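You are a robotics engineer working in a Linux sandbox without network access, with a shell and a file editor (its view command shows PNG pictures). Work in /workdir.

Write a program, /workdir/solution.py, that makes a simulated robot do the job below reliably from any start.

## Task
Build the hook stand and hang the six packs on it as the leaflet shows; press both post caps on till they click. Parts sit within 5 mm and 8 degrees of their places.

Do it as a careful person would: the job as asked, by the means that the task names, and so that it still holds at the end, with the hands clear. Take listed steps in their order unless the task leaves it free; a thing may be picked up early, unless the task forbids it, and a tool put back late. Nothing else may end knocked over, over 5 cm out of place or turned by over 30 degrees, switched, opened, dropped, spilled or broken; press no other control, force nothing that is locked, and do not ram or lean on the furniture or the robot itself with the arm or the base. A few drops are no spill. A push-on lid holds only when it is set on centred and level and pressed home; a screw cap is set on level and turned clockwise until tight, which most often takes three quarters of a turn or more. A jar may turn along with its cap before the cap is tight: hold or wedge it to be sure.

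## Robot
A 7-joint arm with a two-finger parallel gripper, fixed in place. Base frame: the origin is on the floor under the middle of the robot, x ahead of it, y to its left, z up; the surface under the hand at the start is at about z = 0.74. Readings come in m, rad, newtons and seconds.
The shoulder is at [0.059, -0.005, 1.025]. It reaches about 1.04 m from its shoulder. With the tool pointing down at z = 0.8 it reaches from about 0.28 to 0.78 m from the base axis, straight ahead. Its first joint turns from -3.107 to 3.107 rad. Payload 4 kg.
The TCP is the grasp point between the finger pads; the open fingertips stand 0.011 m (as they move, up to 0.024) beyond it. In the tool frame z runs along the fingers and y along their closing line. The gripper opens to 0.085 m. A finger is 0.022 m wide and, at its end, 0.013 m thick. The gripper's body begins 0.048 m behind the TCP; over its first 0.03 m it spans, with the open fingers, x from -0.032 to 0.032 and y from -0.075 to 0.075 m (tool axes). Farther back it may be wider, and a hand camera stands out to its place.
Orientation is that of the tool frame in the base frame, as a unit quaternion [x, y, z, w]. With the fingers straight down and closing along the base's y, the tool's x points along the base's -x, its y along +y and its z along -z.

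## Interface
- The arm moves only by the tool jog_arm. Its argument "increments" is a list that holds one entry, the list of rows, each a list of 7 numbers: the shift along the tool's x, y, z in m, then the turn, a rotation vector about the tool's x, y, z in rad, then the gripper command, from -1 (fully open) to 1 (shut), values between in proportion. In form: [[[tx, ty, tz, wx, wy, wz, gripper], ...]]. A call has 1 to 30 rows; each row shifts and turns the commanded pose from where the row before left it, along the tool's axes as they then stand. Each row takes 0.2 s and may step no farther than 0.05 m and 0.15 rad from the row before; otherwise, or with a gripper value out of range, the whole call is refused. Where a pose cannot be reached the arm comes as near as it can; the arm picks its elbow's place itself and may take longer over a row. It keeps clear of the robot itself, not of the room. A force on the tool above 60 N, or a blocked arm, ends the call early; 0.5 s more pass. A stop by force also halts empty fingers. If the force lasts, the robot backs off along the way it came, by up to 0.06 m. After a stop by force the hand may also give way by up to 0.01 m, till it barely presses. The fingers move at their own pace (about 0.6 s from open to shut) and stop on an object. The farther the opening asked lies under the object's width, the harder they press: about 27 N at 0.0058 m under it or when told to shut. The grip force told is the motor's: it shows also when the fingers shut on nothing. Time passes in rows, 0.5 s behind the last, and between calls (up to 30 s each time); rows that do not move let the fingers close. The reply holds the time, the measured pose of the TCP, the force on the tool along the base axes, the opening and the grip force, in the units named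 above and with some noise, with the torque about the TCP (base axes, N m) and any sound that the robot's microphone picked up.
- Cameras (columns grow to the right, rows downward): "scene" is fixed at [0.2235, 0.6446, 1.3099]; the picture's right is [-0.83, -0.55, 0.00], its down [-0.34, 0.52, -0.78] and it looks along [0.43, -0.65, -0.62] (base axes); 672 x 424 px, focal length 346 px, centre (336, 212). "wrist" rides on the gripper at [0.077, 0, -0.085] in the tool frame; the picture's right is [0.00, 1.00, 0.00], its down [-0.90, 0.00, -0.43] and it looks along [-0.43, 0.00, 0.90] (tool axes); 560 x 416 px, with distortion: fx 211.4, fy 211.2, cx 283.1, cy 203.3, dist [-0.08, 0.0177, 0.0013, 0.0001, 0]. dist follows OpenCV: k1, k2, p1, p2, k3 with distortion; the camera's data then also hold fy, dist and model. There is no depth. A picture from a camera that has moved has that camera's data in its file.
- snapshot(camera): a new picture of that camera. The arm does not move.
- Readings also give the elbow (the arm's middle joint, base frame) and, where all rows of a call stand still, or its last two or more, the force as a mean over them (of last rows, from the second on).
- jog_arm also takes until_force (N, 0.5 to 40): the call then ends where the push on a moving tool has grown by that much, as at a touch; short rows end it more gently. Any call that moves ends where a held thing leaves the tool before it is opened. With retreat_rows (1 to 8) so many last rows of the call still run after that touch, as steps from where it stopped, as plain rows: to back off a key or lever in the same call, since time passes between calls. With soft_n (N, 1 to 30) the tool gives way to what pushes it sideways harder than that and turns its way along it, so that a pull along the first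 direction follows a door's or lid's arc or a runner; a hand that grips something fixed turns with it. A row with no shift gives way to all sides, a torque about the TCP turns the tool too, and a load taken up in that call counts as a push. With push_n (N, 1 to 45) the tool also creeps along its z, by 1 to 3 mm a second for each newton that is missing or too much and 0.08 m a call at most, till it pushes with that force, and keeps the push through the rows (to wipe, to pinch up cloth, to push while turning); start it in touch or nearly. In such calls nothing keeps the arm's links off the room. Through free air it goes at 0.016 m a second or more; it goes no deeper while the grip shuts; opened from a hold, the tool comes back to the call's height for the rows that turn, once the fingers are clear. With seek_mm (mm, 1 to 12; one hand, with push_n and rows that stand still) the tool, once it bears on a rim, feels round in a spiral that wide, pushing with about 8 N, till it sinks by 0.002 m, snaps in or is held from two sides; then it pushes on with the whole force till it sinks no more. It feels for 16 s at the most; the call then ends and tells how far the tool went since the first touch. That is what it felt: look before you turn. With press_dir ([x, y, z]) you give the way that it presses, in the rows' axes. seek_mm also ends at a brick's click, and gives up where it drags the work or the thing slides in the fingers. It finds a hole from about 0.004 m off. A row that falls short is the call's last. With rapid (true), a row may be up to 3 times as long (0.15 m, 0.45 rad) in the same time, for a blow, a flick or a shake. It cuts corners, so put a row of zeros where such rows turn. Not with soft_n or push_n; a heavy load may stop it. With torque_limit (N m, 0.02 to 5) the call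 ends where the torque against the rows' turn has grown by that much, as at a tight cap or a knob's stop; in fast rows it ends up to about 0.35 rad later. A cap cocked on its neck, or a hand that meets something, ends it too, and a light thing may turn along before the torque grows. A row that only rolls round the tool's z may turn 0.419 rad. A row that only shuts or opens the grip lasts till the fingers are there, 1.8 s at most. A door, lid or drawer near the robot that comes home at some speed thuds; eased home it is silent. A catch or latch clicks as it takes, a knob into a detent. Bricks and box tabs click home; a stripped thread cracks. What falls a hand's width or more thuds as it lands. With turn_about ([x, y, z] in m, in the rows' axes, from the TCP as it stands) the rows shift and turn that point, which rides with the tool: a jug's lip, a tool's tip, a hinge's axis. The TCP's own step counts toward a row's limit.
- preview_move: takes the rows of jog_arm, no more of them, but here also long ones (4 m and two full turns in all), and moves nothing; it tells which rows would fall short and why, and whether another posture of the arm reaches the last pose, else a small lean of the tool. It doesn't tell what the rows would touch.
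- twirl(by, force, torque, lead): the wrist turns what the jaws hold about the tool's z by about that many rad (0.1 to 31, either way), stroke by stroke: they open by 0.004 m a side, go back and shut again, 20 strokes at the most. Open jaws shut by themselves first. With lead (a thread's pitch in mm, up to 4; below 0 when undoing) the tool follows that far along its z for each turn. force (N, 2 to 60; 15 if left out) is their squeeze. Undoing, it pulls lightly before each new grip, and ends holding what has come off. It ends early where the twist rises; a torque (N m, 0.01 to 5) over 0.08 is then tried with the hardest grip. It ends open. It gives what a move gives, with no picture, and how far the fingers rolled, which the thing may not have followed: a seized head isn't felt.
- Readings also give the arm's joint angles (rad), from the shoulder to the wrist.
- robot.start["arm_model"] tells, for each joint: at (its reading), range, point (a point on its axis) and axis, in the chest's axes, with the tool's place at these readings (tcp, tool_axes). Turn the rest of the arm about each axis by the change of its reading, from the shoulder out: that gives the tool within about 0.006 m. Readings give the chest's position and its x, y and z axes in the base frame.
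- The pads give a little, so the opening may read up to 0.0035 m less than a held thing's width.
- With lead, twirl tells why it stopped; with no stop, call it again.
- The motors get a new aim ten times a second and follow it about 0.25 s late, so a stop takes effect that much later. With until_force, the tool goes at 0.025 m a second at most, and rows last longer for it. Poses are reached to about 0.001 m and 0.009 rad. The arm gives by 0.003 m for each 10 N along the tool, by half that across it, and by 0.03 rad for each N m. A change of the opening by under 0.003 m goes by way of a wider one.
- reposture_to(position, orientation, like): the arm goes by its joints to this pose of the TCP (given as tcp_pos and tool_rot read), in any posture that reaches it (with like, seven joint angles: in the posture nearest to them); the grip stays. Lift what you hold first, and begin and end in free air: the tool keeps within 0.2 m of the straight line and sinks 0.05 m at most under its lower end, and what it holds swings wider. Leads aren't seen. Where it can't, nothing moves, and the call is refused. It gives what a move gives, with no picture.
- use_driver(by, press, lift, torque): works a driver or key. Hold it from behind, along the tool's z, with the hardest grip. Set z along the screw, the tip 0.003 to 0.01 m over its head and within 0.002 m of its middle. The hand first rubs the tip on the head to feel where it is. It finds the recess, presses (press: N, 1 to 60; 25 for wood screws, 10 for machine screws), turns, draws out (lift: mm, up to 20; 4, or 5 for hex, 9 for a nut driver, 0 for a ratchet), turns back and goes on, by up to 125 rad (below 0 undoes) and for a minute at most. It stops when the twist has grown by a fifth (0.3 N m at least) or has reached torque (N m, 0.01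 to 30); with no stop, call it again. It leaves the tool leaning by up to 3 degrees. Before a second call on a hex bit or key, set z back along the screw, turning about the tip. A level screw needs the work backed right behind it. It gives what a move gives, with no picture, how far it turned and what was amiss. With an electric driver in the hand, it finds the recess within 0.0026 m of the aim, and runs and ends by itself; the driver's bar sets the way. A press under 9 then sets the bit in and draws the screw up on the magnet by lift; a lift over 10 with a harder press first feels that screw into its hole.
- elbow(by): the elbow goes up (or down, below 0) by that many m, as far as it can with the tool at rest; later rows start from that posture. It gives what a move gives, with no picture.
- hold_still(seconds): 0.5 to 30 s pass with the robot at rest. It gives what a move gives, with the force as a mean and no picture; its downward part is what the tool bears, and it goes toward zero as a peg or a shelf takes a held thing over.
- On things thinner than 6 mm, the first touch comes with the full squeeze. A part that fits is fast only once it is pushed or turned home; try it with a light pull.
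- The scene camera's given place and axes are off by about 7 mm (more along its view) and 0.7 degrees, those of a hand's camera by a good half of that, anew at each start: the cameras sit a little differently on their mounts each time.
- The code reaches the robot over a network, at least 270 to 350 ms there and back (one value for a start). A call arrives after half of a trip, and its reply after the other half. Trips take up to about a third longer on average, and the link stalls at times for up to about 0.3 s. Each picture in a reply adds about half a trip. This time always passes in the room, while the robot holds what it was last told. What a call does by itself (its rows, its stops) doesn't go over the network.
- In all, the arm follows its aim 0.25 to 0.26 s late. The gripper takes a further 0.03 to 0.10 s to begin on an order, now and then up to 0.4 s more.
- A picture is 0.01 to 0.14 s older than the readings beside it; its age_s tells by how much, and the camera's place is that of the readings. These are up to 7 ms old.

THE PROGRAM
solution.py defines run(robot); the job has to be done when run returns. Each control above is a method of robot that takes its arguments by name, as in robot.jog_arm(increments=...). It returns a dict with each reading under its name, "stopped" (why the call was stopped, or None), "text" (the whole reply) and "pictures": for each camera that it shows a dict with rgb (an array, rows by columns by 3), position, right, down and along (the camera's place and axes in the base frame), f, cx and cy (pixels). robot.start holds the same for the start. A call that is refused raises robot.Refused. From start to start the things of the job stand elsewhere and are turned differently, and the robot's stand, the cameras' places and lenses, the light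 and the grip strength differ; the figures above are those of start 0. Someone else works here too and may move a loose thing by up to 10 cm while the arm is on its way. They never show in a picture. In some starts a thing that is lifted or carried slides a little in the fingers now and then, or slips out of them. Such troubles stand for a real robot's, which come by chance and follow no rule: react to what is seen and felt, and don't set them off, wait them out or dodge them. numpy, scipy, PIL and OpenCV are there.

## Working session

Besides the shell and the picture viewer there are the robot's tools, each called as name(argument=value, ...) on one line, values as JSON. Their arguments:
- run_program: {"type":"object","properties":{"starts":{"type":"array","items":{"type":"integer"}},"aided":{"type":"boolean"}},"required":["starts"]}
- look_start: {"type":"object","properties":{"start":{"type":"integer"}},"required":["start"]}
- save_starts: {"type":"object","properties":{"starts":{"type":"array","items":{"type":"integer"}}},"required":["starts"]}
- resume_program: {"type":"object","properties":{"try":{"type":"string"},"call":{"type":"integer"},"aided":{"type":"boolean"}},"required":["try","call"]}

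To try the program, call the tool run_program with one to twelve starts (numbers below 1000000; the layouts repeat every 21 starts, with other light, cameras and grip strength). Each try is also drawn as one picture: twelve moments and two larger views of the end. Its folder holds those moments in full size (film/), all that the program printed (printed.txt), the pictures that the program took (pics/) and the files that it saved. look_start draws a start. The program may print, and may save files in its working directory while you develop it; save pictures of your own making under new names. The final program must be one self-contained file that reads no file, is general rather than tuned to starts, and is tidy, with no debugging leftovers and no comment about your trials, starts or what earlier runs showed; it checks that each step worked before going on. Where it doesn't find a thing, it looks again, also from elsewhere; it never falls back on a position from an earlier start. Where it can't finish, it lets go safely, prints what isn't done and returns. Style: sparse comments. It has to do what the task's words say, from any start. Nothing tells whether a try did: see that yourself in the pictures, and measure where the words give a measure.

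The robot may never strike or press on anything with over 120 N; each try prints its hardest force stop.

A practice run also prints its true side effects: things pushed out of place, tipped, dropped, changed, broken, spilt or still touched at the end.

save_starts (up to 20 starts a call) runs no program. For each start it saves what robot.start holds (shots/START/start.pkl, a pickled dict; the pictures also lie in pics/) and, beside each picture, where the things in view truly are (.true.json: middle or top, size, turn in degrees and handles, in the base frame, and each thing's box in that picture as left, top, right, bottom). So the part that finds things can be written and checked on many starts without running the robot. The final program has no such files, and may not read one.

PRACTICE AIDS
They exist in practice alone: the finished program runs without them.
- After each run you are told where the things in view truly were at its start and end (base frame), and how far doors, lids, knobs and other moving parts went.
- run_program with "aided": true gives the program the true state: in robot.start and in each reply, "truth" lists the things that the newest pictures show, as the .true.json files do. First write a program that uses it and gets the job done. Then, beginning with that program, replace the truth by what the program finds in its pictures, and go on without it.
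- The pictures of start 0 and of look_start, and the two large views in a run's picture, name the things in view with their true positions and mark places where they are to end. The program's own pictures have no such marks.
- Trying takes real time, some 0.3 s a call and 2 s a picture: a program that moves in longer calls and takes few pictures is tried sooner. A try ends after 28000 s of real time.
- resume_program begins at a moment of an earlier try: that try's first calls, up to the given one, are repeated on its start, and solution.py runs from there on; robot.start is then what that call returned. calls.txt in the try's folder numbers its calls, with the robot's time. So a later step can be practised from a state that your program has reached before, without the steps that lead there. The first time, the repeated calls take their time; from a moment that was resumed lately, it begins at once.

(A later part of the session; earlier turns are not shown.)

```bash
cd /workdir; cat src/g_grips.py src/h_job.py
```

```text
# ---------------------------------------------------------------- grips

LOOSE = 4


class Grips:
    """The ways to hold a shape, as tool poses in its frame.

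    A family gives the points to hold, the closing line, the width there, the turns in degrees about that line,
    how far the fingertips go past the point, and a cost. From a cost of LOOSE on, a grip is only good for moving.
    """

    def __init__(self, shape, *families):
        rows = []
        for points, closing, width, angles, depths, cost in families:
            down = Y if closing[2] else -Z
            for (k, point), angle, (j, depth), side in itertools.product(enumerate(points), angles, enumerate(depths), (1, -1)):
                z, y = turn(closing * angle * DEG) @ down, closing * side
                T = pose((point + z * (depth - finger_tip(width))) * MM, np.c_[np.cross(y, z), y, z])
                way_in = np.array([T @ at(z=-back) for back in (0, 15, 35)])
                if gap(hand_cloud(width + 8), way_in, [(shape, np.eye(4))]).min() > 2 * MM and (
                        gap(hand_cloud(width + 1), T[None], [(shape, np.eye(4))])[0] > 0.2 * MM):
                    rows.append((T, width, cost + 0.25 * (k + j) + 0.6 * abs(angle) * DEG * (cost < LOOSE), cost >= LOOSE))
        self.T, self.width, self.cost, self.loose = map(np.array, zip(*rows))


def both_ways(*angles):
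    return sorted({s * a for a in angles for s in (1, -1)})


PACK_GRIPS = Grips(PACK, ([(0, 0, 56), (0, 0, 44), (0, 0, 33)], X, 50, (0, 10, 20, 25, 30, 35, 40, 50, 60, 75, 90, 110, 180), (14, 8, 3), 0),
                   ([(0, 0, 64)], X, 50, (0, 10, 20, 25), (6, 3.5), 0.7),
                   ([(0, -4, 48), (0, -4, 33)], X, 50, (30, 40, 50, 60, 120, 130, 140, 150), (4,), 0.7),
                   ([(0, 0, 20), (0, 0, 10)], X, 50, (45, 60, 75, 90, 110, 130), (8, 3), 1),
                   ([(0, 0, 52), (0, 0, 38)], Y, 20, (0, 10, 20, 30, 45, 60, 90, 120), (14, 6), 0.8))
GRIPS = {
    'post': Grips(POST, ([(0, 0, 138), (0, 0, 115)], X, 16, (0, 15, 30, 45, 60, 75, 90), (12, 6), 0),
                  ([(0, 0, 125), (0, 0, 85)], X, 16, (90, 75, 60, 45), (3, -2), 1.5),
                  ([(0, 0, 85), (0, 0, 130), (0, 0, 30)], X, 16, (40, 65, 90, 115, 140), (5, 0, -3), 5)),
    'bar': Grips(BAR, ([(0, 0, 14), (40, 0, 14)], Y, 6, both_ways(0, 15, 30, 45), (9, 4), 0),
                 ([(20, 0, 14.5), (60, 0, 14.5)], Z, 29, both_ways(0, 20, 40, 140, 160, 180), (8, 3), 2)),
    'cap': Grips(CAP, ([(0, 0, 11)], X, 22, (0, 15, 30, 45, 55, 90, 125, 135), (7, 4, 1), 0),
                 ([(0, 0, 7)], X, 22, (125, 135, 145, 180), (4, 1, -2), 4)),
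    'hook': Grips(HOOK, ([(0, 0, 22), (0, 0, 25)], Y, 12.8, both_ways(0, 15, 30, 45), (7, 3), 0),
                  *[([(s * 4, 0, z)], Y, 12.8, s * np.array(angles), (7, 3), 0.3) for s in (-1, 1)
                    for z, angles in ((16, (30, 40, 50)), (21, (45, 60, 75)), (25, (75, 90, 105, 120)))],
                  ([(0, 0, 30)], X, 19, both_ways(0, 15, 30, 45), (10,), 2),
                  *[([(s * 6.5, 0, 24)], Y, 12.8, [s * 135], (7, 3), 4) for s in (-1, 1)],
                  ([(0, 0, 20.5)], Z, 41, both_ways(60, 75, 90, 105, 120), (5,), 4),
                  *[([(0, -30, 8), (0, -55, 8), (0, -78, 8)], way, 5,
                     both_ways(*angles) if way[2] else both_ways(*np.subtract(angles, 90), 180), (depth,), 5)
                    for way in (X, Z, unit(X + Z), unit(X - Z))
                    for angles, depth in (((90,), 1), ((70, 110), -2), ((45, 135), -7))],
                  ([(0, -97, 13)], X, 5, (20, 40, 60), (1, -4), 5.5)),
    'sign': Grips(SIGN, ([(0, 0, 80), (30, 0, 80)], Y, 4, both_ways(0, 15, 30, 45), (12,), 0),
                  ([(40, 0, 14), (40, 0, 19)], X, 20, both_ways(45, 55, 65, 75, 90, 110, 130), (2, -1, -4), 4)),
    'blue': PACK_GRIPS, 'orange': PACK_GRIPS, 'green': PACK_GRIPS}
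BACK = 60


def hold_costs(arm, paths, grips, widths, things, skip=False, need=1.5 * MM):
    """For each path of a part and each grip, the cost of holding it along the path and the angles at its end.

    The open hand must also get away backwards from the end. The cost is inf where this cannot be done, and for the
    grips to skip.
    """
    tools = (paths[:, None] @ grips[None, :, None]).reshape(-1, paths.shape[1], 4, 4)
    width, end = np.tile(widths, len(paths)), tools[:, -1]
    far = np.linalg.norm(end[:, :3, 3] - arm.kin.hand * end[:, :3, 2] - arm.kin.shoulder, axis=1)
    least = np.where((end[:, 2, 2] > 0.05) | (far > arm.kin.upper + arm.kin.fore) | np.resize(skip, len(end)), -1, 12 * MM)
    checks = [(end, 8, 0), (end, 0, 0), (end @ at(z=-20), 8, 0), (end @ at(z=-40), 10, 2 * MM), (end @ at(z=-BACK), 12, 5 * MM)]
    for poses, wider, spare in checks + [(tools[:, k], 0, 0) for k in range(paths.shape[1] - 1)]:
        for w in np.unique(width[least > need]):
            some = np.nonzero((least > need) & (width == w))[0]
            least[some] = np.minimum(least[some], gap(hand_cloud(w + wider), poses[some], things + COLUMN, 12 * MM + spare) - spare)
    cost, angles = np.full(len(end), np.inf), np.zeros((len(end), 7))
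    some = np.nonzero(least > need)[0]
    if len(some):
        q, strain = arm.kin.postures(end[some], arm.q, 2)
        i, k = np.nonzero(np.isfinite(strain))
        if len(i):
            chain = [q[i, k]]
            for poses in (end @ at(z=-BACK), tools[:, 0]):
                near, reached = arm.kin.solve(poses[some[i]], q[i, k], 5, relax=False)
                strain[i, k] += np.where(reached & (np.abs(near - q[i, k]).max(1) < 0.8), 0.5 * arm.kin.strain(near), np.inf)
                chain.append(near)
            room = arm_gap(arm.kin.forward(np.concatenate(chain))[1], things + MAST).reshape(3, -1).min(0)
            strain[i, k] += np.where(room > 6 * MM, 0, np.inf)
        lean = np.arccos(np.clip(-end[some, 2, 2], -1, 1))
        cost[some] = 0.6 * strain.min(1) + 0.8 * lean ** 2 + 3 * np.exp(-(least[some] - need) / (1.7 * MM))
        angles[some] = q[np.arange(len(some)), strain.argmin(1)]
    return cost.reshape(len(paths), -1), angles.reshape(len(paths), -1, 7)


# ---------------------------------------------------------------- what is where

COUNTS = {'sign': 1, 'blue': 2, 'green': 2, 'orange': 2, 'cap': 2, 'bar': 1, 'hook': 3}
WEAK, SURE, CERTAIN = 0.18, 0.3, 0.42
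LOW, TALL = (bulk(box(3000, 3000, (-500, top))) for top in (112, 215))


class Part:
    """A part of the kit. A lost one is sought round the point last; its old pose is still kept clear of.

    doubts counts down the tries that are left to get it out of the stand's way. least is the mark that shows it to
    be still at its place. failed and duds are the grips by which and the places at which it could not be taken.
    """

    def __init__(self, kind, T=None, last=None):
        self.kind, self.T, self.last, self.least = kind, T, last, SURE
        self.slot, self.pics, self.failed, self.duds = None, [], [], []
        self.doubts = 0 if kind.name in ('post', 'bar', 'sign') else 6

    @property
    def lost(self):
        return self.last is not None

    @property
    def centre(self):
        return self.last if self.lost else apply(self.T, self.kind.body.centre)

    def missed(self, reason):
        """Notes a vain try at taking the part; gives the trouble to raise."""
        self.duds.append(self.centre)
        return Trouble(reason)

    def worth(self, mark, T):
        """A sighting's mark, less what speaks against its place."""
        centre = apply(T, self.kind.body.centre)
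        doubts = sum(np.linalg.norm(centre - dud) < 0.04 for dud in self.duds)
        return mark * 0.75 ** (doubts * (mark < 0.6)) if mark > WEAK else 0


class Scene:
    """What is where, and the looking that it takes to know."""

    def __init__(self, robot):
        self.arm = Arm(robot, self.obstacles, self.clutter, self.hazard)
        self.fixed, self.parts, self.held = [(bulk(box(3000, 3000, (-100, 300))), pose(Z * TABLE))], [], None
        self.stand = self.top = self.tray = self.board = self.leaflet = self.bench = None

    def things(self, *but):
        return [(part.kind.body, part.T) for part in self.parts if part.T is not None and part not in (self.held, *but)]

    def obstacles(self, *but):
        return self.fixed + ([] if self.stand is None else [(BASE, self.stand)]) + self.things(*but)

    def clutter(self):
        """Up to where things may stand that are not known."""
        return [(TALL if any(part.lost and part.kind.name == 'post' for part in self.parts) else LOW, pose(Z * TABLE))]

    def hazard(self, points):
        """How ill a part would land from each of the points: off the bench's edge, or in the stand."""
        over_stand = (np.abs(apply(inv(self.stand), points)[:, :2]) < (0.15, 0.07)).all(1)
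        return 6 * soft(-apply(inv(self.tray), points)[:, 0], 0.165, 0.08) + 1.5 * over_stand

    def loose(self, *but):
        return [part for part in self.parts if not part.slot and part not in (self.held, *but)]

    def has(self, name):
        """How many parts of that kind are on the stand."""
        return sum(part.kind.name == name for part in self.parts if part.slot)

    def judge(self, kind, pics, *but):
        """A judge that is not misled by known things which hide the kind or look like it."""
        others = self.things(*but, *[part for part in self.parts if part.lost])
        others += {'hook': [(RACK, self.tray), (LEAFLET, self.leaflet)], 'sign': [(STRIP, self.stand)],
                   'post': [(RACK, self.tray), (LEAFLET, self.leaflet), (STRIP, self.stand)],
                   'bar': [(BASE, self.stand), (LEAFLET, self.leaflet)]}.get(kind.name, [])
        if self.arm.load:
            others += [(self.arm.load[0], pic.tool @ self.arm.load[1]) for pic in pics]
        return Judge(kind, pics, others, [(TRAY_FACE, self.tray), (BOARD_FACE, self.board), (BASE, self.stand)])

    def views(self, *wishes):
        pics = [self.arm.view(target, distance, **options) for target, distance, options in wishes]
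        return [pic for pic in pics if pic]

    def close_ups(self, point, count, distance, slant, besides=(), **options):
        pics = []
        for _ in range(count):
            pics += self.views((point, distance, dict(slant=slant, besides=[*besides, *pics], **options)))
        return pics

    def portraits(self, part, count=2, slant=0.5, besides=()):
        """Close-ups of a part, from across its length and past what stands about."""
        kind = part.kind
        return self.close_ups(apply(part.T, kind.body.centre), count, 0.13 + 0.7 * kind.body.radius, slant, besides,
                              hiders=self.obstacles(part), length=part.T[:3, :3] @ kind.length)

    def possible(self, kind, T, *but):
        """Whether a part can rest at T: not in the air, and not where one of its kind is known to be."""
        known = [part for part in self.parts if part.kind is kind and not part.lost and part not in (self.held, *but)]
        return (gap(shape_cloud(kind.body), T[None], self.obstacles(*but))[0] < 10 * MM
                and not any(kind.overlaps(T, part.T) for part in known))

    def search(self, kind, pics, area, count=1, props=()):
        """Parts of the kind that are not known yet, as (pose, mark); none that would be inside a fixture."""
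        found = self.judge(kind, pics).search(area, count + (5 if kind.name == 'hook' else 3), count, props)
        return [(T, mark) for T, mark in found if self.bench.holds(T[:3, 3]) and self.possible(kind, T)
                and LEAFLET.depth(apply(inv(self.leaflet) @ T, [kind.body.centre])).min() > -10 * MM
                and gap(shape_cloud(kind.body), T[None], self.fixed[3:])[0] > -12 * MM]

    def find_base(self, pics):
        area = Area(pose(Z * TABLE), (-0.1, 0.85), (-0.75, 0.8), 5 * MM)
        for bearing, radius in ((12, 0.45), (55, 0.45), (-35, 0.45), (30, 0.6), (-10, 0.6), (75, 0.4)):
            pics += self.views((apply(rot(Z, bearing * DEG), [radius, 0, TABLE]), 0.5, {}))
            balance(self.arm.lens, pics, area.points(2), 0.6)
            for T, mark in Judge(KINDS['base'], pics, []).search(area, 7)[:1]:
                note('base', mark)  #dbg
                if mark > 0.25:
                    return T
        raise Trouble('the base is nowhere to be seen')

    def find_fixtures(self, pics):
        """The tray lies left of the base, the board right of it and the leaflet behind."""
        def facing_out(T, out):
            return T if T[:3, 0] @ out > 0 else T @ HALF_TURN[0]

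        base, others = self.stand[:3, 3], [(BASE, self.stand)]
        radial = pose(base) @ rot(Z, heading(base))
        found = Judge(KINDS['tray'], pics, others).search(Area(radial, (-0.25, 0.35), (0.15, 0.45), 8 * MM), 2)
        if not found or found[0][1] < SURE:
            return False
        self.tray = facing_out(found[0][0], base)
        found = Judge(KINDS['board'], pics, others).search(Area(self.tray, (-0.15, 0.15), (-0.75, -0.45), 8 * MM), 2)
        if not found or found[0][1] < SURE:
            return False
        self.board = facing_out(found[0][0], self.tray[:3, 0])
        judge, near = Judge(KINDS['leaflet'], pics, []), facing(pics, apply(self.tray @ at(210, -300), PANEL.centre), 6)
        if not near:
            return False
        grid = np.array([self.tray @ at(x, y) @ rot(Z, a) for x in range(140, 300, 12) for y in range(-440, -170, 12) for a in (-0.1, 0, 0.1)])
        self.leaflet, mark = judge.trim(judge.polish(grid[judge.cover(grid, near).argmax()], near, 0.4), near)
        note('fixtures', found[0][1], mark)  #dbg
        return mark > SURE

    def set_fixtures(self):
        self.bench = Area(self.tray, (-0.27, 0.4), (-0.8, 0.3))
        self.fixed = [(GROUND, pose(Z * TABLE)), (BOARD, self.board), (LEAFLET, self.leaflet)] + [
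            (shape, self.tray) for shape in (TRAY, RACK, SHELVES, NEXT_BENCH)]

    def survey(self):
        arm, pics = self.arm, []
        arm.line(lifted(arm.T, max(1100 - arm.T[2, 3] / MM, 1)))
        self.stand = self.find_base(pics)
        base = self.stand[:3, 3]
        for spread, out, far in ((30, 0.1, 0.5), (42, 0.0, 0.52), (20, 0.15, 0.46)):
            pics += self.views(*[(apply(rot(Z, k * spread * DEG), base + unit(base * [1, 1, 0]) * out * (k == 0)), far, {})
                                 for k in (1, 0, -1)])
            balance(arm.lens, pics, Area(pose(base) @ rot(Z, heading(base)), (-0.12, 0.15), (-0.35, 0.35)).points(3))
            self.stand, = calibrate(arm.lens, [(KINDS['base'].edges, self.stand)], pics)
            if self.find_fixtures(pics):
                break
        else:
            raise Trouble('the tray, the board and the leaflet are not all to be seen')
        self.set_fixtures()
        self.fixed += [(LOW, pose(Z * TABLE)), (bulk(box(180, (-100, 40), (0, 210))), self.board)]
        places = [(-170, -600), (90, -580), (-190, -380), (-190, -150), (-190, 90), (60, 130), (190, 60), (110, -90)]
        pics += self.views(*[(apply(self.tray @ at(*place), 0 * X), 0.33, {}) for place in places])
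        out = heading(self.tray[:3, 0])
        pics += self.views(*[(base + self.tray[:3, 1] * aside, far, dict(roll=out + roll, wish=Z + self.tray[:3, :2] @ lean))
                             for aside, far, roll, lean in ((0.05, 0.24, np.pi / 2, (0, 0)), (0, 0.3, np.pi, (0, 0)),
                                                            (0, 0.3, 0.0, (-0.5, 0)), (-0.04, 0.24, -np.pi / 2, (0, 0.3)))])
        balance(arm.lens, pics, Area(self.tray, (-0.2, 0.18), (-0.76, -0.12)).points(3))
        self.stand, self.tray, self.board = calibrate(
            arm.lens, [(KINDS[name].edges, T) for name, T in (('base', self.stand), ('tray', self.tray), ('board', self.board))], pics)
        self.leaflet = Judge(KINDS['leaflet'], pics, []).trim(self.leaflet, facing(pics, apply(self.leaflet, PANEL.centre), 6))[0]
        self.set_fixtures()
        self.top, self.parts = self.stand, [Part(KINDS['post'], self.board @ T) for T in HOLDERS]
        unsure = []
        for name, count in COUNTS.items():
            found = self.search(KINDS[name], pics, self.bench, count)
            note(name, *[mark for _, mark in found])  #dbg
            for T, mark in (found + [(None, 0)] * count)[:count]:
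                self.parts.append(Part(KINDS[name], T) if mark > 0.15 else Part(KINDS[name], last=base))
                unsure += self.parts[-1:] * bool(mark < CERTAIN)
        for part in unsure:
            with contextlib.suppress(Trouble):
                self.locate(part)
        note('survey', dump=self)  #dbg

    def settled(self, part, T):
        """T without a lean that the part cannot have. A post's edges tell little of its height, so it is let down."""
        kind, middle = part.kind, pose(part.kind.body.centre)
        if kind.name != 'hook' and T[2, 2] > np.cos((12 if kind.name in ('cap', 'sign') else 4) * DEG):
            T = pose((T @ middle)[:3, 3], axes_from(Z, T[:3, 0])) @ inv(middle)
        if kind.name != 'post':
            return T
        if T[2, 2] > 0.9:
            return shifted(T, -Z * self.judge(kind, []).ground(T, 1)[1].min())
        pivot, pitches = pose(apply(T, Z * 0.08)), tilted(unit(np.cross(T[:3, 2], Z)), *sorted(range(-6, 7), key=abs))
        poses = np.array([lifted(pivot @ pitch @ inv(pivot) @ T, mm) for mm in range(-10, 1) for pitch in pitches])
        k = np.argmax(gap(shape_cloud(POST), poses, self.obstacles(part), 1 * MM) > -0.7 * MM)
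        return poses[k] if k >= len(pitches) else T

    def inspect(self, part):
        """Looks closely at where a loose part is thought to be; gives its mark, its pose and the pictures."""
        kind, low = part.kind, apply(part.T, part.kind.body.corners)[:, 2].min()
        foot = np.r_[apply(part.T, kind.body.centre)[:2], low if low > TABLE + 0.06 else TABLE]
        pics = self.portraits(part)
        judge = self.judge(kind, pics, part)
        found = [judge.trim(part.T, pics)]
        if kind.name != 'post' or found[0][1] < SURE or part.T[2, 2] < 0.9:
            found.append(judge.near(foot))
            if part.lost and max(mark for _, mark in found) < 0.6:
                found += [judge.refine([part.T], pics), judge.propped(foot, self.obstacles(part))]
        T, mark = max(found, key=lambda f: f[1] * self.possible(kind, f[0], part))
        if kind.name == 'post' and T[2, 2] < 0.9:
            T, mark = judge.lengthwise(T)
        T = self.settled(part, T)
        note('inspect', kind.name, *[f[1] for f in found], self.possible(kind, T, part), part=(part, T))  #dbg
        return mark * self.possible(kind, T, part), T, pics

    def berths(self, part):
        """The free holders and sockets near a lost post: it may have dropped into one, where it is hard to make out."""
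        places = [self.board @ T for T in HOLDERS] + [self.stand @ at(x, POST_Y, POST_Z) for x in (-POST_X, POST_X)]
        taken = [other.centre for other in self.parts if other.kind is part.kind and not other.lost]
        return [T for T in places if part.kind.name == 'post' and np.linalg.norm((T[:3, 3] - part.last)[:2]) < 0.07
                and all(np.linalg.norm(apply(T, POST.centre) - centre) > 0.02 for centre in taken)]

    def candidates(self, part):
        """Poses that look like a lost part: round its last place, on top of the stand and all over the bench."""
        yield from self.berths(part)
        below, aloft, pics = np.r_[part.last[:2], TABLE], apply(self.stand, Z * 0.17), []
        places = [apply(self.tray @ at(x, y), 0 * X) for x in (-170, 20, 200) for y in range(150, -760, -220)]
        places = [aloft] * self.has('bar') + sorted(places, key=lambda p: np.linalg.norm(p - below))
        for place, slant in [(below, 0.3), (below, 0.75)] + [(place, 0.3) for place in places]:
            pics = pics[-4:] + self.close_ups(place, 2, 0.3, slant, pics[-2:], hiders=self.obstacles(part))
            area = Area(pose(place), (-0.22, 0.22), (-0.22, 0.22))
            for T, mark in self.search(part.kind, pics, area, 1, self.obstacles(part))[:3]:
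                note('candidate', part.kind.name, mark, T[:3, 3], part=(part, T))  #dbg
                if mark > WEAK:
                    yield T

    def locate(self, part):
        """Makes sure where a loose part is. A faint likeness is taken if seen twice, or when nothing better turns up."""
        found = [] if part.lost else [self.inspect(part)]
        if part.lost or part.worth(*found[0][:2]) < part.least:
            part.last, part.doubts, old = part.centre, 6 * (part.kind.name != 'post'), part.T
            for T in self.candidates(part):
                part.T = T
                found.append(self.inspect(part))
                part.T = old
                alike = [part.worth(mark, A) for mark, A, _ in found if part.kind.off(A, found[-1][1])[0] < 6 * MM]
                if alike[-1] > CERTAIN or sum(worth > SURE for worth in alike) > 1:
                    break
        found = [f for f in found if part.worth(*f[:2])]
        if not found:
            raise Trouble(f'a {part.kind.name} part is nowhere to be seen')
        mark, part.T, part.pics = max(found, key=lambda f: part.worth(*f[:2]))
        part.last, part.least = None, min(SURE, 0.7 * mark)

    def check_neighbours(self, part):
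        """Looks in a part's close-ups whether the loose parts beside it still lie as they did."""
        for other in self.loose(part):
            if other.lost or np.linalg.norm(other.centre - part.centre) > 0.07 + other.kind.body.radius:
                continue
            T, mark = self.judge(other.kind, part.pics, other).trim(other.T, part.pics)
            note('neighbour', other.kind.name, mark, other.kind.off(T, other.T)[0] * 1000, part=(other, T))  #dbg
            if mark < SURE or other.kind.off(T, other.T)[0] > 3 * MM:
                self.locate(other)

    def check_stand(self, pics):
        """Says whether the stand is where it was; if not, it is found anew, with all that is on it."""
        kind = KINDS['base']
        T, share = self.judge(kind, pics).fit(self.stand, pics)
        shift = np.linalg.norm(apply(T, STRIP.corners) - apply(self.stand, STRIP.corners), axis=1).max()
        note('stand', share, shift * 1000, twist(inv(self.stand) @ T) * 1000)  #dbg
        if share > 0.65 and shift < (3 if self.has('bar') else 1.5) * MM:
            return True
        pics = self.close_ups(self.stand[:3, 3], 2, 0.42, 0.3)
        T, share = self.judge(kind, pics).fit(self.stand, pics, 10)
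        if share < 0.7:
            judge = self.judge(kind, pics, *[part for part in self.parts if part.slot])
            found = [judge.trim(self.stand, pics)] + judge.search(Area(self.stand, (-0.2, 0.2), (-0.2, 0.2), 5 * MM), 4)
            T, mark = max(found, key=lambda f: f[1])
            if mark < 0.25:
                raise Trouble('the stand is nowhere to be seen')
        self.move_stand(T)
        pics += self.close_ups(self.stand[:3, 3], 2, 0.3, 0.3)
        judge = self.judge(kind, pics)
        T, share = max((judge.fit(self.stand @ at(x), pics, 10) for x in (0, -15, 15)), key=lambda f: f[1])
        note('stand anew', share, twist(inv(self.stand) @ T) * 1000)  #dbg
        if share > 0.55:
            self.move_stand(T)
        self.follow_lean(pics)
        return False

    def move_stand(self, T):
        self.move_top(T @ inv(self.stand) @ self.top)
        self.stand = T

    def move_top(self, T):
        motion, self.top = untwist(twist(T @ inv(self.top))), untwist(twist(T))
        for part in self.parts:
            if part.slot:
                part.T = motion @ part.T

    def follow_lean(self, pics):
        """The posts have play in their sockets, so the top of the stand leans as it is loaded."""
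        if self.has('cap') < 2:
            return
        others = self.things(*[part for part in self.parts if part.kind.name in ('post', 'bar', 'cap')])
        others += [(self.arm.load[0], pic.tool @ self.arm.load[1]) for pic in pics if self.arm.load]
        pivot = at(0, POST_Y, 27)
        frames = [self.top @ pivot @ lean for lean in tilted(X, 0, 1.2, -1.2)]
        T, share = max((fit([(BAR_IN_PLACE, 'dark'), (CAPS_IN_PLACE, 'red')], F @ inv(pivot), pics,
                            (1.5, 0.1, 0.1, 0.7, 0.05, 0.5), F, others) for F in frames), key=lambda f: f[1])
        note('lean', share, apply(inv(self.stand) @ T, np.array([0, 40, 172]) * MM) * 1000)  #dbg
        if share > 0.3:
            self.move_top(T)
```

```bash
cd /workdir; sed -n 1,340p src/i_work.py
```

```text
# ---------------------------------------------------------------- handling parts

STEADY = {'hook': [rot(X, 0.07)] + tilted(Y, 90, -90, 135, -135), 'cap': tilted(X, 0, 90), 'post': tilted(X, 0, 90),
          'bar': tilted(X, 0, 90), 'sign': tilted(X, 0, 90)}
SITE = bulk(box(140, (28, 52), (0, 212)), box(105, (-62, 45), (78, 200)))
PACK_RESTS = tilted(X, 0, 90) + tilted(Y, 90)


def varied(grips, cost, count):
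    """The cheapest few grips that differ in the way that the hand points."""
    chosen = []
    for g in np.argsort(cost)[:np.isfinite(cost).sum()]:
        if all(np.abs(grips.T[g, :3, :3] - grips.T[k, :3, :3]).max() > 0.2 for k in chosen):
            chosen.append(g)
    return np.array(chosen[:count], int)


def grounded(kind, T):
    """T with the part's middle over the origin and its lowest point at that level."""
    T = pose(R=T[:3, :3]) @ pose(-kind.body.centre)
    return shifted(T, -Z * apply(T, kind.body.corners)[:, 2].min())


def turned_like(kind, T, like):
    middle = pose(kind.body.centre)
    return pose((T @ middle)[:3, 3], like[:3, :3]) @ inv(middle)


def barred(kind, T):
    """For each grip inf if the bench is in its way when the part rests as at T, else 0."""
    grips, poses = GRIPS[kind.name], grounded(kind, T) @ kind.some_twins
    room = [gap(hand_cloud(w), poses @ G, [(GROUND, np.eye(4))], 2 * MM).max() for G, w in zip(grips.T, grips.width)]
    return np.where(np.array(room) > 1.5 * MM, 0, np.inf)


def cheapest(cost, stances, q):
    best = cost.argmin(0), np.arange(cost.shape[1])
    return cost[best], stances[best], q[best]


def upward(T):
    return np.stack([lifted(T, 45), T], -3)


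class Handling(Scene):
    """Picking up, carrying and setting down. A path is a list of poses that lead a part to where it rests."""

    def __init__(self, robot):
        super().__init__(robot)
        self.shaken, self.grip = False, None

    def grip_costs(self, kind, path, things, firm=True):
        """For each grip its least cost on the path, with the tool's pose in the part's frame and the angles for that."""
        grips, twins = GRIPS[kind.name], kind.twins[:, None]
        cost, q = hold_costs(self.arm, path @ twins, grips.T, grips.width, things, grips.loose & firm)
        return cheapest(cost, twins @ grips.T, q)

    def skew_costs(self, part, things):
        """Like grip_costs, for a hand that is turned or leant off the part's faces: shutting it then turns the part."""
        grips, twins = GRIPS[part.kind.name], part.kind.some_twins[:, None]
        tools = part.T @ twins @ grips.T
        pads = tools[..., :3, 3] + tools[..., :3, 2] * (finger_tip(grips.width)[:, None] - 6) * MM
        skews = tilted(Z, -30, -15, 15, 30) + tilted(unit(np.cross(part.centre, Z)), 10, 20)
        tools = np.concatenate([pose(pads) @ skew @ pose(-pads) @ tools for skew in skews])
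        cost, q = hold_costs(self.arm, upward(np.eye(4))[None], tools.reshape(-1, 4, 4), np.tile(grips.width + 16, len(tools)),
                             things + [(part.kind.body, part.T)])
        return cheapest(cost.reshape(len(tools), -1) + 3, inv(part.T) @ tools, q.reshape(len(tools), -1, 7))

    def free_spots(self, part, count, shun):
        """Places on the bench with room round them, the handiest first."""
        grid = np.array([(x, y, 0) for x in range(-160, 330, 20) for y in range(-740, 250, 20)]) * MM
        things = self.obstacles(part)[1:] + [(bulk(box(150, (-110, 75), 50)), self.stand)]
        spots, costs = [], []
        for floor in (0, 8 * MM):
            points = apply(self.tray, grid) + Z * floor
            room = np.min([shape.depth(apply(inv(T), points + Z * 2 * MM)).min(1) for shape, T in things
                           if not floor or shape not in (TRAY, BOARD)], 0)
            if floor:
                room = np.minimum(room, np.minimum(np.minimum(grid[:, 0] + 0.04, 0.125 - grid[:, 0]), 0.115 - np.abs(grid[:, 1])))
            for p, r in zip(points[room > 0.03], room[room > 0.03]):
                if shun is None or np.linalg.norm(p - shun) > 0.17:
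                    spots.append(p)
                    costs.append(((np.hypot(*p[:2]) - 0.5) / 0.15) ** 2 - 40 * min(r, 0.085) + np.linalg.norm(p - part.centre))
        chosen = []
        for k in np.argsort(costs):
            if all(np.linalg.norm(spots[k] - p) > 0.07 for p in chosen):
                chosen.append(spots[k])
        return chosen[:count]

    def stopovers(self, part, shun=None):
        """For each way of resting, the poses in which the part can be set down, each with its twins."""
        kind = part.kind
        for spots, rest in itertools.product(np.array_split(self.free_spots(part, 16, shun), 4), STEADY.get(kind.name, PACK_RESTS)):
            T = grounded(kind, rest)
            yaws = np.arange(0, 360 if rest[2, 2] < 0.5 else 360 / len(kind.twins), 30) * DEG
            poses = (pose(np.reshape(spots, (-1, 1, 3))) @ rot(Z, yaws) @ T).reshape(-1, 4, 4)
            clear = gap(shape_cloud(kind.body), lifted(poses, 7), self.obstacles(part), 10 * MM) > 4 * MM
            poses = poses[clear & (apply(inv(self.tray) @ poses, kind.body.corners)[:, :, 0].min(1, initial=1) > -0.195)]
            if len(poses):
                yield poses[:, None] @ kind.some_twins

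    def stop_costs(self, stops, grips, widths, things):
        """The cost of each grip at each twin of each stopover."""
        cost = hold_costs(self.arm, upward(stops.reshape(-1, 4, 4)), grips, widths, things)[0]
        lying = np.arccos(np.clip(stops[..., 2, 2], -1, 1))
        return cost.reshape(*stops.shape[:2], len(grips)) + 0.6 * lying[..., None]

    def pick_costs(self, part, path, *gone):
        grips, things = GRIPS[part.kind.name], self.obstacles(part, *gone)
        cost, stance, q = self.grip_costs(part.kind, path, things)
        if ((cost + grips.cost).min() > 4.5 or part.failed) and not part.slot:
            options = self.grip_costs(part.kind, path, things, False), self.skew_costs(part, things)
            cost, stance, q = cheapest(*map(np.array, zip(*options)))
        for g in part.failed:
            cost = cost + 2 * (np.abs(grips.T[:, :3, :3] - grips.T[g, :3, :3]).max((1, 2)) < 0.3)
        return cost + grips.cost, stance, q

    def plan(self, part, pick, place_cost, shun):
        """The cheapest way to bring the part on: its cost, the first grip, and a stopover or None.

        pick and place_cost are what each grip costs where the part is and where it is to go.
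        """
        grips, things = GRIPS[part.kind.name], self.obstacles(part) + [(SITE, self.stand)]
        g = (pick + np.minimum(place_cost, 99)).argmin()
        cost, stop = pick[g] + place_cost[g] if shun is None else np.inf, None
        indirect = np.minimum(place_cost, 8 + barred(part.kind, np.eye(4))) if cost > 7 else None
        for tried, stops in enumerate(self.stopovers(part, shun) if cost > 7 else ()):
            if cost < (9 if tried < 3 else 13) and tried:
                break
            onward = (place_cost if stops[0, 0, 2, 2] > 0.5 else indirect) + grips.cost
            unusable = barred(part.kind, stops[0, 0])
            down, up = varied(grips, pick + unusable, 6), varied(grips, onward + unusable, 10)
            if not len(down):
                continue
            first = self.stop_costs(stops, grips.T[down], grips.width[down], things) + pick[down]
            total, able = np.full(len(stops), 30.0), np.isfinite(first).any((1, 2))
            if len(up) and able.any():
                second = self.stop_costs(stops[able], grips.T[up], grips.width[up], things) + onward[up]
                total[able] = np.minimum(second.min((1, 2)), 30)
            total += 2 + first.min((1, 2))
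            k = total.argmin()
            if total[k] < cost:
                twin, j = divmod(first[k].argmin(), len(down))
                cost, g, stop = total[k], down[j], stops[k, twin]
        return cost, g, stop

    def roomiest(self, openings, way):
        """The first of the openings that leaves the hand room on its way, else the one that leaves most."""
        return max(openings, key=lambda w: gap(hand_cloud(w), way, self.obstacles()[1:], 3.5 * MM).min())

    def pick(self, part, path, g, stance, q):
        """Takes hold of the part with grip g, the tool at stance in the part's frame, and runs the path backwards.

        Says whether the part sits in the fingers as the grip has it; a hand that comes askew may fail to turn it.
        """
        arm, kind = self.arm, part.kind
        grip, width = GRIPS[kind.name].T[g], GRIPS[kind.name].width[g]
        way = np.array([part.T @ stance @ at(z=-back) for back in (0, 15, 30, BACK)])
        wide = self.roomiest(width + np.array((22, 16, 12, 8, 28)), way)
        arm.fingers(wide)
        arm.approach(way[-1], q)
        pic = arm.look()
        judge = self.judge(kind, part.pics + [pic], part)
        T = judge.trim(part.T, judge.pics)[0]
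        here, mark = judge.fit(T, [pic])
        note('pick', kind.name, g, mark, np.array(kind.off(here, T)) * 1000, twist(inv(part.T) @ T) * 1000, part=(part, T))  #dbg
        if mark < min(part.least, SURE) or kind.off(here, T)[0] > 5 * MM:
            raise part.missed('the part has moved')
        T = turned_like(kind, T, part.T) if part.slot else self.settled(part, kind.aligned(T, part.T))
        path, part.T, goal = T @ inv(part.T) @ path, T, T @ stance
        deepest = goal @ at(z=3 * (width == 2 * ROD_RADIUS))
        arm.line(goal @ at(z=15 - BACK))
        arm.line(deepest, until_force=5, step=0.01)
        blocked = arm.stopped and apply(inv(arm.T), goal[:3, 3])[2] > 3 * MM
        if not arm.stopped:
            arm.settle(deepest)
        if not blocked:
            arm.fingers(0)
        note('grip', blocked, width, arm.opening, arm.reply['finger_force'], arm.force, twist(inv(goal) @ arm.T) * 1000)  #dbg
        square, askew = arm.opening < width + 2.5, kind.off(goal @ inv(grip), T)[1] > 0.1
        if blocked or arm.opening < max(width - 4.5, 1) or not (square or askew and arm.opening < width + 12):
            part.failed.append(g)
            arm.fingers(wide)
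            arm.line(goal @ at(z=-BACK))
            raise part.missed('the fingers did not get hold of the part')
        hold = grip @ untwist(twist(inv(goal) @ arm.T) * [1, 0, 1, 0, 1, 0]) if square else inv(T) @ arm.T
        self.held, self.grip, arm.load = part, g, (kind.body, inv(hold))
        self.vacate(part)
        if not arm.line(*(path[-2::-1] @ inv(T) @ arm.T), until_force=15, step=0.01):
            note('stuck', arm.stopped, arm.force)  #dbg
            arm.pause()
            part.failed.append(g)
            arm.line(goal, until_force=5, step=0.01)
            self.release()
            raise part.missed('the part is caught')
        part.least, part.duds = SURE, []
        if self.slipped():
            self.check_hold(arm.look())
            arm.line(lifted(arm.T, 35), until_force=10)
        return square

    def slipped(self):
        """Whether the fingers have come to hold a thinner piece of the part."""
        return self.arm.opening < GRIPS[self.held.kind.name].width[self.grip] - 4.5

    def vacate(self, part):
        if part.slot:
            part.slot.part, part.slot.done, self.shaken = None, False, True
        part.slot = None

    def bring(self, path, twins):
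        """Carries the held part to the start of the path; gives the twin of it that is to be run."""
        arm = self.arm
        paths, grip = path @ np.array(twins)[:, None], inv(arm.load[1])
        cost, q = hold_costs(arm, paths, grip[None], [round(arm.opening)], self.obstacles(), need=0.3 * MM)
        k = cost[:, 0].argmin()
        if not np.isfinite(cost[k, 0]):
            raise Trouble('the part cannot be put there as it is held')
        arm.approach(paths[k, 0] @ grip, q[k, 0])
        return twins[k]

    def check_hold(self, pic):
        """Sees whether the part has slid or swung in the fingers; gives the share of its edges that were found."""
        def attempt(start, aside, slide, spin, reach, favour):
            plumb = pose(tool[:3, 3], axes_from(down, np.cross(tool[:3, 1], down)))
            A, share = fit(kind.edges, start, [pic], (aside, 0.3, slide, 0.3, spin, 0.3), plumb, reach=reach)
            return [(share + favour, A)] * (share > 0.4)

        kind, tool = self.held.kind, pic.tool
        T, down = tool @ self.arm.load[1], unit(tool[:3, 1] * tool[2, 1] - Z)
        slides = shifted(T, np.outer(range(0, 70, 5), down) * MM)
        if self.slipped():
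            room = gap(hand_cloud(self.arm.opening + 4), inv(slides) @ tool, [(kind.body, np.eye(4))])
            slides = slides[np.argmax(room > -0.5 * MM):]
        T = slides[0]
        tight, share = fit(kind.edges, T, [pic], (0.7, 0.2, 0.7, 0.3, 1, 0.3), tool)
        found = [(share + 0.06, tight)] + attempt(T, 1.2, 0.6, 1, 6, 0.06) + attempt(T, 5, 5, 8, 24, -0.06)
        for start in slides[:5]:
            found += attempt(start, 0.6, 2.5, 1.2, 8, 0.03)
        share, best = max(found, key=lambda f: f[0] - 15 * kind.off(f[1], T)[0])
        if share < CERTAIN:
            for start in slides[1:7]:
                found += attempt(start, 2, 2.5, 3, 10, 0)
            pads = tool @ at(z=finger_tip(self.arm.opening) - 6)
            for swing in tilted(Y, *both_ways(20, 40, 60, 80)):
                found += attempt(pads @ swing @ inv(pads) @ T, 5, 5, 8, 24, -0.08)
            share, best = max(found, key=lambda f: f[0])
        note('in hand', found[0][0], share, twist(inv(tool) @ best @ inv(self.arm.load[1])) * 1000, part=(self.held, best))  #dbg
        self.arm.load = (kind.body, inv(tool) @ best)
        return share

    def release(self):
        arm, part = self.arm, self.held
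        arm.ease()
        part.T, part.pics = arm.T @ arm.load[1], []
        wide = self.roomiest(arm.opening + np.array((10, 8, 6)), arm.T @ np.array([at(z=-back) for back in (0, 15, 30)]))
        arm.load = self.held = None
        arm.fingers(wide)
        arm.line(arm.T @ at(z=-25), until_force=8, step=0.01)
        arm.line(arm.T @ at(z=25 - BACK))

    def set_down(self, T):
        arm = self.arm
        self.bring(upward(T), [np.eye(4)])
        self.check_hold(arm.look())
        tool = T @ inv(arm.load[1])
        if arm.line(lifted(tool, 12), until_force=4):
            arm.line(lifted(tool, -10), until_force=2, step=0.002)
        note('set down', arm.stopped, twist(inv(T) @ arm.T @ arm.load[1]) * 1000)  #dbg
        self.release()

    def set_aside(self):
        """Sets the held part down at the best free place, if need be in a way in which it will tip over."""
        arm, part = self.arm, self.held
        part.T, part.doubts = arm.T @ arm.load[1], 3
        for stops in self.stopovers(part):
            cost = self.stop_costs(stops, inv(arm.load[1])[None], [round(arm.opening)], self.obstacles())
            if np.isfinite(cost.min()):
                return self.set_down(stops.reshape(-1, 4, 4)[cost.argmin()])
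        low = apply(part.T, part.kind.body.corners)[:, 2].min()
        poses = np.array([pose(spot + Z * (0.06 - low)) @ rot(Z, yaw) @ pose(-part.centre * [1, 1, 0]) @ arm.T
                          for spot in self.free_spots(part, 4, None) for yaw in np.arange(8) * np.pi / 4])
        k, q = arm.choose(poses, np.arange(len(poses)) // 8 * 0.3)
        if k is not None:
            arm.travel(q)
        self.let_down()

    def let_down(self):
        self.arm.line(lifted(self.arm.T, -400), until_force=2, step=0.005)
        self.release()

    def empty_hand(self):
        """After trouble: leaves the hand empty. Gives the part that fell from it, if one did."""
        arm = self.arm
        for put in (self.set_aside, self.set_aside, self.let_down):
            with contextlib.suppress(Trouble):
                arm.pause()
                if arm.load:
                    put()
            if not arm.load:
                break
        fallen, self.held, arm.load = self.held, None, None
        if fallen:
            fallen.T, fallen.last = None, arm.T[:3, 3]
        if fallen and fallen.kind.name == 'post':
            with contextlib.suppress(Trouble):
                arm.line(lifted(arm.T, 60), until_force=8)
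        return fallen


# ---------------------------------------------------------------- the job

class Slot:
    """A place on the stand: the kind of part, where it ends in the stand's frame, and how far above it sets off."""

    def __init__(self, step, name, x, y, z, rise=0):
        self.step, self.kind, self.goal, self.rise = step, KINDS[name], at(x, y, z), rise
        self.hangs, self.clips, self.column = not rise, name in ('hook', 'sign'), x
        self.part, self.done = None, False


COLUMNS = (('blue', -80), ('orange', 0), ('green', 80))
CLIPPED = dict(loose=(1.5, 1, 1, 1, 1, 2), pivot=Z * CLIP_DEPTH * MM)
DROOP = at(z=CLIP_DEPTH) @ rot(X, 0.045) @ at(z=-CLIP_DEPTH)
SLIDE = 15 * MM
PATIENCE = 40


def leaflet_steps():
    return ([Slot('a post', 'post', x, POST_Y, POST_Z, 90) for x in (-POST_X, POST_X)]
            + [Slot('the notched bar', 'bar', 0, POST_Y, BAR_Z, 56)]
            + [Slot('a post cap', 'cap', x, POST_Y, CAP_Z, 25) for x in (-POST_X, POST_X)]
            + [Slot('a hook', 'hook', x, POST_Y, CLIP_Z, 40) for _, x in COLUMNS]
            + [Slot(f'the {row} {colour} pack', colour, x, y, PACK_Z)
               for row, y in (('rear', 9), ('front', -25)) for colour, x in COLUMNS]
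            + [Slot('the header sign', 'sign', 0, POST_Y, CLIP_Z, 42)])
```

```bash
cd /workdir; sed -n 341,660p src/i_work.py
```

```text
class Job(Handling):
    def __init__(self, robot):
        super().__init__(robot)
        self.slots = leaflet_steps()

    def hook_of(self, slot):
        return next(s.part for s in self.slots if s.kind.name == 'hook' and s.column == slot.column)

    def later(self, slot):
        return [s.part for s in self.slots[self.slots.index(slot) + 1:] if s.part]

    def in_front(self, slot):
        """The packs that have to be off before the slot can be filled or emptied."""
        return [part for part in self.later(slot) if part.slot.hangs and part.slot.column == slot.column]

    def way_in(self, slot):
        if not slot.hangs:
            return self.top @ slot.goal @ np.array([at(z=slot.rise), at()])
        root, bend, tip, rest = apply(self.hook_of(slot).T, np.r_[ROD, [(0, slot.goal[1, 3] / MM - POST_Y, ROD[0, 2])]] * MM)
        R = axes_from(Z, np.cross(root - bend, Z))
        holes = [tip - R[:, 1] * 35 * MM, tip - R[:, 1] * 3 * MM, bend + Z * MM, rest, rest - Z * (HOLE_RADIUS - ROD_RADIUS - 1) * MM]
        return np.array([pose(hole, R) @ at(z=-HOLE_Z) for hole in holes])

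    def way_out(self, part):
        """The path by which a part came to where it is."""
        if not part.slot:
            return upward(part.T)
        if not part.slot.hangs:
            return np.array([lifted(part.T, part.slot.rise), part.T])
        return np.array([*(part.kind.aligned(T, part.T) for T in self.way_in(part.slot)[:3]), lifted(part.T, 4), part.T])

    def blocker(self, cost, point, suspects):
        """One of the fewest suspects whose going brings cost(*gone) down; those on the stand go only if they must."""
        far = {part: np.linalg.norm(part.centre - point) - part.kind.body.radius for part in suspects if not part.lost
               and (not part.slot or part.slot.hangs or part.slot.clips)}
        gone = sorted([part for part in sorted(far, key=far.get)[:9] if far[part] < 0.17],
                      key=lambda part: (self.slots.index(part.slot) if part.slot else 99, -far[part]))
        least = cost(*gone)
        for part in list(gone) if np.isfinite(least) else ():
            others = [other for other in gone if other is not part]
            now = cost(*others)
            if now < (30 if part.slot else max(least + 3, 7)):
                gone, least = others, now if part.slot else least
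        return gone[-1] if gone and np.isfinite(least) else None

    def take(self, part, place_cost, shun=None, depth=0):
        """Picks the part up, or else moves what is in its way; says whether it is now held as place_cost wishes."""
        path = self.way_out(part)
        pick, stance, q = self.pick_costs(part, path)
        if pick.min() > 9 and depth < 2:
            other = self.blocker(lambda *gone: self.pick_costs(part, path, *gone)[0].min(), part.centre,
                                 self.loose() + self.later(part.slot) if part.slot else [p for p in self.parts if p is not part])
            note('blocked', part.kind.name, pick.min(), other and other.kind.name)  #dbg
            if other:
                self.move(other, part.centre, depth + 1)
                return False
        if not np.isfinite(pick.min()):
            raise part.missed('there is no room for the hand')
        cost, g, stop = self.plan(part, pick, place_cost, shun)
        note('plan', part.kind.name, cost, g, stop is not None, np.isfinite(place_cost).sum(), place_cost.min())  #dbg
        if not self.pick(part, path, g, stance[g], q[g]) or not np.isfinite(cost):
            self.set_aside()
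        elif stop is not None:
            self.set_down(stop)
        return self.held is not None

    def move(self, part, point, depth=0):
        """Takes a step towards having the part stand free, away from the point."""
        if part.slot:
            part = ([part] + self.in_front(part.slot))[-1]
        else:
            self.locate(part)
            self.check_neighbours(part)
        note('move', part.kind.name, bool(part.slot))  #dbg
        self.take(part, np.zeros(len(GRIPS[part.kind.name].T)), point, depth)

    def fetch(self, slot):
        """Takes a step towards having a part for the slot in hand; says whether it is, and held so that it can go in."""
        def place_costs(*gone):
            return self.grip_costs(kind, way_in, self.obstacles(*gone))[0]

        def effort(part):
            if part.lost:
                return 60
            if kind.name == 'post':
                return np.linalg.norm(part.centre - way_in[-1, :3, 3])
            pick = self.pick_costs(part, upward(part.T))[0]
            return min((pick + place_cost).min(), pick.min() + 8, 50)

        kind, way_in = slot.kind, self.way_in(slot)
        choice, place_cost = [part for part in self.loose() if part.kind is kind], place_costs()
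        part = min(choice, key=effort) if len(choice) > 1 else choice[0]
        self.locate(part)
        self.check_neighbours(part)
        place_cost, point = place_costs(part), apply(way_in[-1], kind.body.centre)
        other = next((other for other in self.loose(part) if not other.lost
                      and gap(shape_cloud(kind.body), way_in, [(other.kind.body, other.T)]).min() < 8 * MM), None)
        if not other and place_cost.min() > 7:
            other = self.blocker(lambda *gone: place_costs(part, *gone).min(), point, self.loose(part) + self.later(slot))
        if other:
            self.move(other, point)
            return False
        if not np.isfinite(place_cost.min()):
            raise Trouble('the hand cannot get to its place')
        return self.take(part, place_cost)

    def push_in(self, slot, tools):
        """Pushes the held part down into its slot; says whether it got to the bottom, as far as touch can tell."""
        def push(aside):
            arm.line(shifted(tools[-1], along * aside + down * slack), until_force=22 if cap else 10, step=0.004)
            note('in', aside * 1000, bool(arm.stopped), twist(inv(tools[-1]) @ arm.T) * 1000, arm.force, arm.clicked)  #dbg
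            return short()

        def probe(aside):
            arm.line(*[shifted(tools[-1], along * x - down * (max(depths.values()) + 7 * MM))
                       for x in ((arm.aim[:3, 3] - tools[-1, :3, 3]) @ along, aside)], until_force=10, step=0.005)
            return push(aside)

        def short():
            return (tools[-1, :3, 3] - arm.T[:3, 3]) @ down

        arm, cap, along, down = self.arm, slot.kind.name == 'cap', self.top[:3, 0], -self.top[:3, 2]
        arm.clicked, slack = False, 2 * SLIDE if slot.kind.name == 'post' else SLIDE
        depths = {0: push(0)}
        if cap and arm.clicked:
            return True
        if depths[0] < SLIDE / 2 - slack:
            return False
        if slot.clips and 3 * MM < depths[0] < SLIDE:
            # Either it stands on a tooth of the bar or it has slid in the fingers.
            for aside in np.array((4, -4, 8, -8)) * MM:
                depths[aside] = probe(aside)
                if depths[aside] < depths[0] - 3 * MM:
                    return True
            return probe(0) < max(depths.values()) - 2 * MM
        if short() > 3 * MM:
            arm.jog(np.zeros((3, 6)), push_n=14, seek_mm=5, press_dir=(down @ arm.T[:3, :3]).tolist())
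            note('seek', arm.stopped, short() * 1000, arm.force, arm.clicked)  #dbg
        return (arm.clicked or short() < 6 * MM) if cap else short() < slack

    def thread(self, tools):
        """Runs the held pack along its hook; says whether it got to its place."""
        arm = self.arm
        before = between(tools[0], tools[1], 4)[2]
        if arm.line(before, until_force=3):
            arm.settle(before, [0 * X, apply(arm.load[1], Z * HOLE_Z * MM)])
        arm.line(*tools[1:], until_force=3, step=0.005)
        note('thread', bool(arm.stopped), (arm.T[:3, 3] - tools[-1, :3, 3]) @ self.stand[:3, :3] * 1000, arm.force)  #dbg
        return np.linalg.norm(arm.T[:2, 3] - tools[-1, :2, 3]) < 2 * MM

    def seat(self, slot):
        arm, sure = self.arm, False
        for _ in range(3):
            twin = self.bring(self.way_in(slot), slot.kind.twins)
            pic, before = arm.look(), arm.load[1]
            if self.check_hold(pic) < 0.4 and len(self.held.failed) < 2:
                self.held.failed.append(self.grip)
                raise Trouble('the part is not held as it should be')
            if apart(before, arm.load[1])[1] > 8 * DEG:
                continue
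            if not sure and not self.check_stand([pic]):
                sure = True
                continue
            tools = self.way_in(slot) @ twin @ inv(arm.load[1])
            arm.line(tools[0], until_force=5)
            if not slot.hangs:
                arm.settle(tools[0], [0 * X, arm.load[1][:3, 3]])
            if self.thread(tools) if slot.hangs else self.push_in(slot, tools):
                slot.part, self.held.slot = self.held, slot
                return self.release()
            arm.pause()
            behind = [T for T in tools[-2::-1] if not slot.hangs or (T[:3, 3] - arm.T[:3, 3]) @ self.stand[:3, 1] < 0]
            arm.line(*behind or [tools[0]], until_force=15, step=0.01)
            sure = False
        raise Trouble('the part does not go in')

    def press(self, slot):
        """Presses a cap home with the shut fingertips."""
        arm, grip = self.arm, at(z=20 + finger_tip(0)) @ rot(X, np.pi)
        paths = upward(self.top @ slot.goal) @ np.array(ROUND)[:, None]
        cost, q = hold_costs(arm, paths, grip[None], [0], self.obstacles(slot.part))
        k = cost[:, 0].argmin()
        if not np.isfinite(cost[k, 0]):
            raise Trouble('the cap is out of reach')
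        arm.fingers(0)
        arm.approach(paths[k, 0] @ grip, q[k, 0])
        arm.line(lifted(paths[k, 1], -10) @ grip, until_force=5, step=0.004)
        if arm.stopped:
            arm.jog(np.zeros((8, 6)), push_n=32)
        note('press', arm.stopped, (arm.T[2, 3] - (paths[k, 1] @ grip)[2, 3]) * 1000, arm.force, arm.clicked)  #dbg
        arm.line(paths[k, 0] @ grip)

    def sight(self, slot, pics, *starts):
        """Where the pictures show a slot's part, its mark, and whether it sits well."""
        kind = slot.kind
        goal = self.way_in(slot)[-1] @ (DROOP if kind.name == 'hook' else at(z=-1) if slot.hangs else at())
        judge = self.judge(kind, pics, slot.part)
        T, mark = max([judge.trim(goal, pics, **(CLIPPED if slot.clips else {}))] + [judge.trim(T, pics) for T in starts],
                      key=lambda f: f[1])
        far, angle = kind.off(T, goal)
        note('sight', kind.name, mark, far * 1000, angle / DEG, twist(inv(goal) @ kind.aligned(T, goal)) * 1000, part=(slot.part, T))  #dbg
        good = mark > 0.2 and far < 3.8 * MM and angle < 5.5 * DEG
        if slot.hangs and angle < 25 * DEG:
            T = turned_like(kind, T, goal)
        return goal if good and kind.name != 'hook' else T, mark, good

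    def verify(self, slot, pics):
        """Sees whether a part sits in its slot, from more sides if need be; one that is not there at all is lost."""
        part = slot.part
        for again in (False, True):
            if again:
                pics = pics + self.portraits(part, 2, 0.8, pics)
                self.check_stand(pics)
            self.follow_lean(pics)
            if slot.hangs:
                hook = self.hook_of(slot)
                T, mark, good = self.sight(hook.slot, pics)
                hook.T = T if good else hook.T
            T, mark, slot.done = self.sight(slot, pics, *[part.T] * again)
            if slot.done:
                break
        part.T, part.pics = T, pics
        if mark < 0.2:
            for other in self.in_front(slot) * (slot.kind.name == 'hook') + [part]:
                self.vacate(other)
                other.T, other.last = None, other.centre

    def fill(self, slot):
        """Takes the next step towards having the slot filled."""
        note('---', slot.step)  #dbg
        if slot.part or self.in_front(slot):
            return self.move(slot.part or self.in_front(slot)[-1], self.stand[:3, 3])
        if not self.fetch(slot):
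            return
        self.seat(slot)
        cap = slot.kind.name == 'cap'
        for _ in range(2):
            if cap and not self.arm.clicked:
                self.press(slot)
        clicked, pics = self.arm.clicked, self.portraits(slot.part, 2, 0.7)
        self.verify(slot, pics)
        if cap and slot.part:
            slot.done = clicked
        for other in self.slots:
            if other.hangs and other.done and other is not slot and abs(other.column - slot.column) < 100:
                _, mark, good = self.sight(other, pics)
                self.shaken |= mark > 0.35 and not good
        self.shaken |= all(s.done for s in self.slots)

    def review(self):
        """Looks over all that hangs on the bar."""
        note('review')  #dbg
        for slot in self.slots:
            if slot.clips and slot.part:
                pics = self.portraits(slot.part, 2, 0.7)
                for part in [slot.part] + self.in_front(slot):
                    if part.slot:
                        self.verify(part.slot, pics)
        self.shaken = False

    def endangered(self, part):
        """Whether a loose part is where the stand will be, or could hardly be gripped once that is up."""
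        if np.linalg.norm(part.centre - self.stand[:3, 3]) > 0.33:
            return False
        free, built = (self.grip_costs(part.kind, upward(part.T), self.fixed + [(BASE, self.stand)] + site)[0].min()
                       for site in ([], [(SITE, self.stand)]))
        note('site', part.kind.name, free, built)  #dbg
        return built > free + 2.5 or gap(shape_cloud(part.kind.body), part.T[None], [(SITE, self.stand)])[0] < 10 * MM

    def advance(self):
        """Does the next thing that needs doing."""
        if self.shaken:
            return self.review()
        for part in self.loose():
            if part.doubts and not part.lost:
                part.doubts = part.doubts - 1 if self.endangered(part) else 0
                if part.doubts:
                    return self.move(part, self.stand[:3, 3])
        self.fill(next(slot for slot in self.slots if not slot.done))

    def build(self):
        most, patience, reason = 0, PATIENCE, 'the work gets no further'
        while self.shaken or not all(slot.done for slot in self.slots):
            if patience < 0:
                raise Trouble(reason)
            try:
                self.advance()
            except Trouble as trouble:
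                note('TROUBLE', trouble, self.arm.stopped)  #dbg
                patience, reason, self.shaken, fallen = patience - 3, str(trouble), True, self.empty_hand()
                if fallen:
                    with contextlib.suppress(Trouble):
                        self.locate(fallen)
            done = sum(slot.done for slot in self.slots)
            most, patience = (done, PATIENCE) if done > most else (most, patience - 1)

    def withdraw(self):
        """Lets go of what is held and takes the hand up, clear of everything."""
        self.empty_hand()
        if self.stand is not None:
            self.arm.view(self.stand[:3, 3], 0.48)


def run(robot):
    job = Job(robot)
    try:
        job.survey()
        job.build()
    except Trouble as trouble:
        print(f'Stopped: {trouble}. Not done:', ', '.join(slot.step for slot in job.slots if not slot.done))
    try:
        job.withdraw()
    except Trouble as trouble:
        print(f'The hand could not be taken clear: {trouble}.')
```

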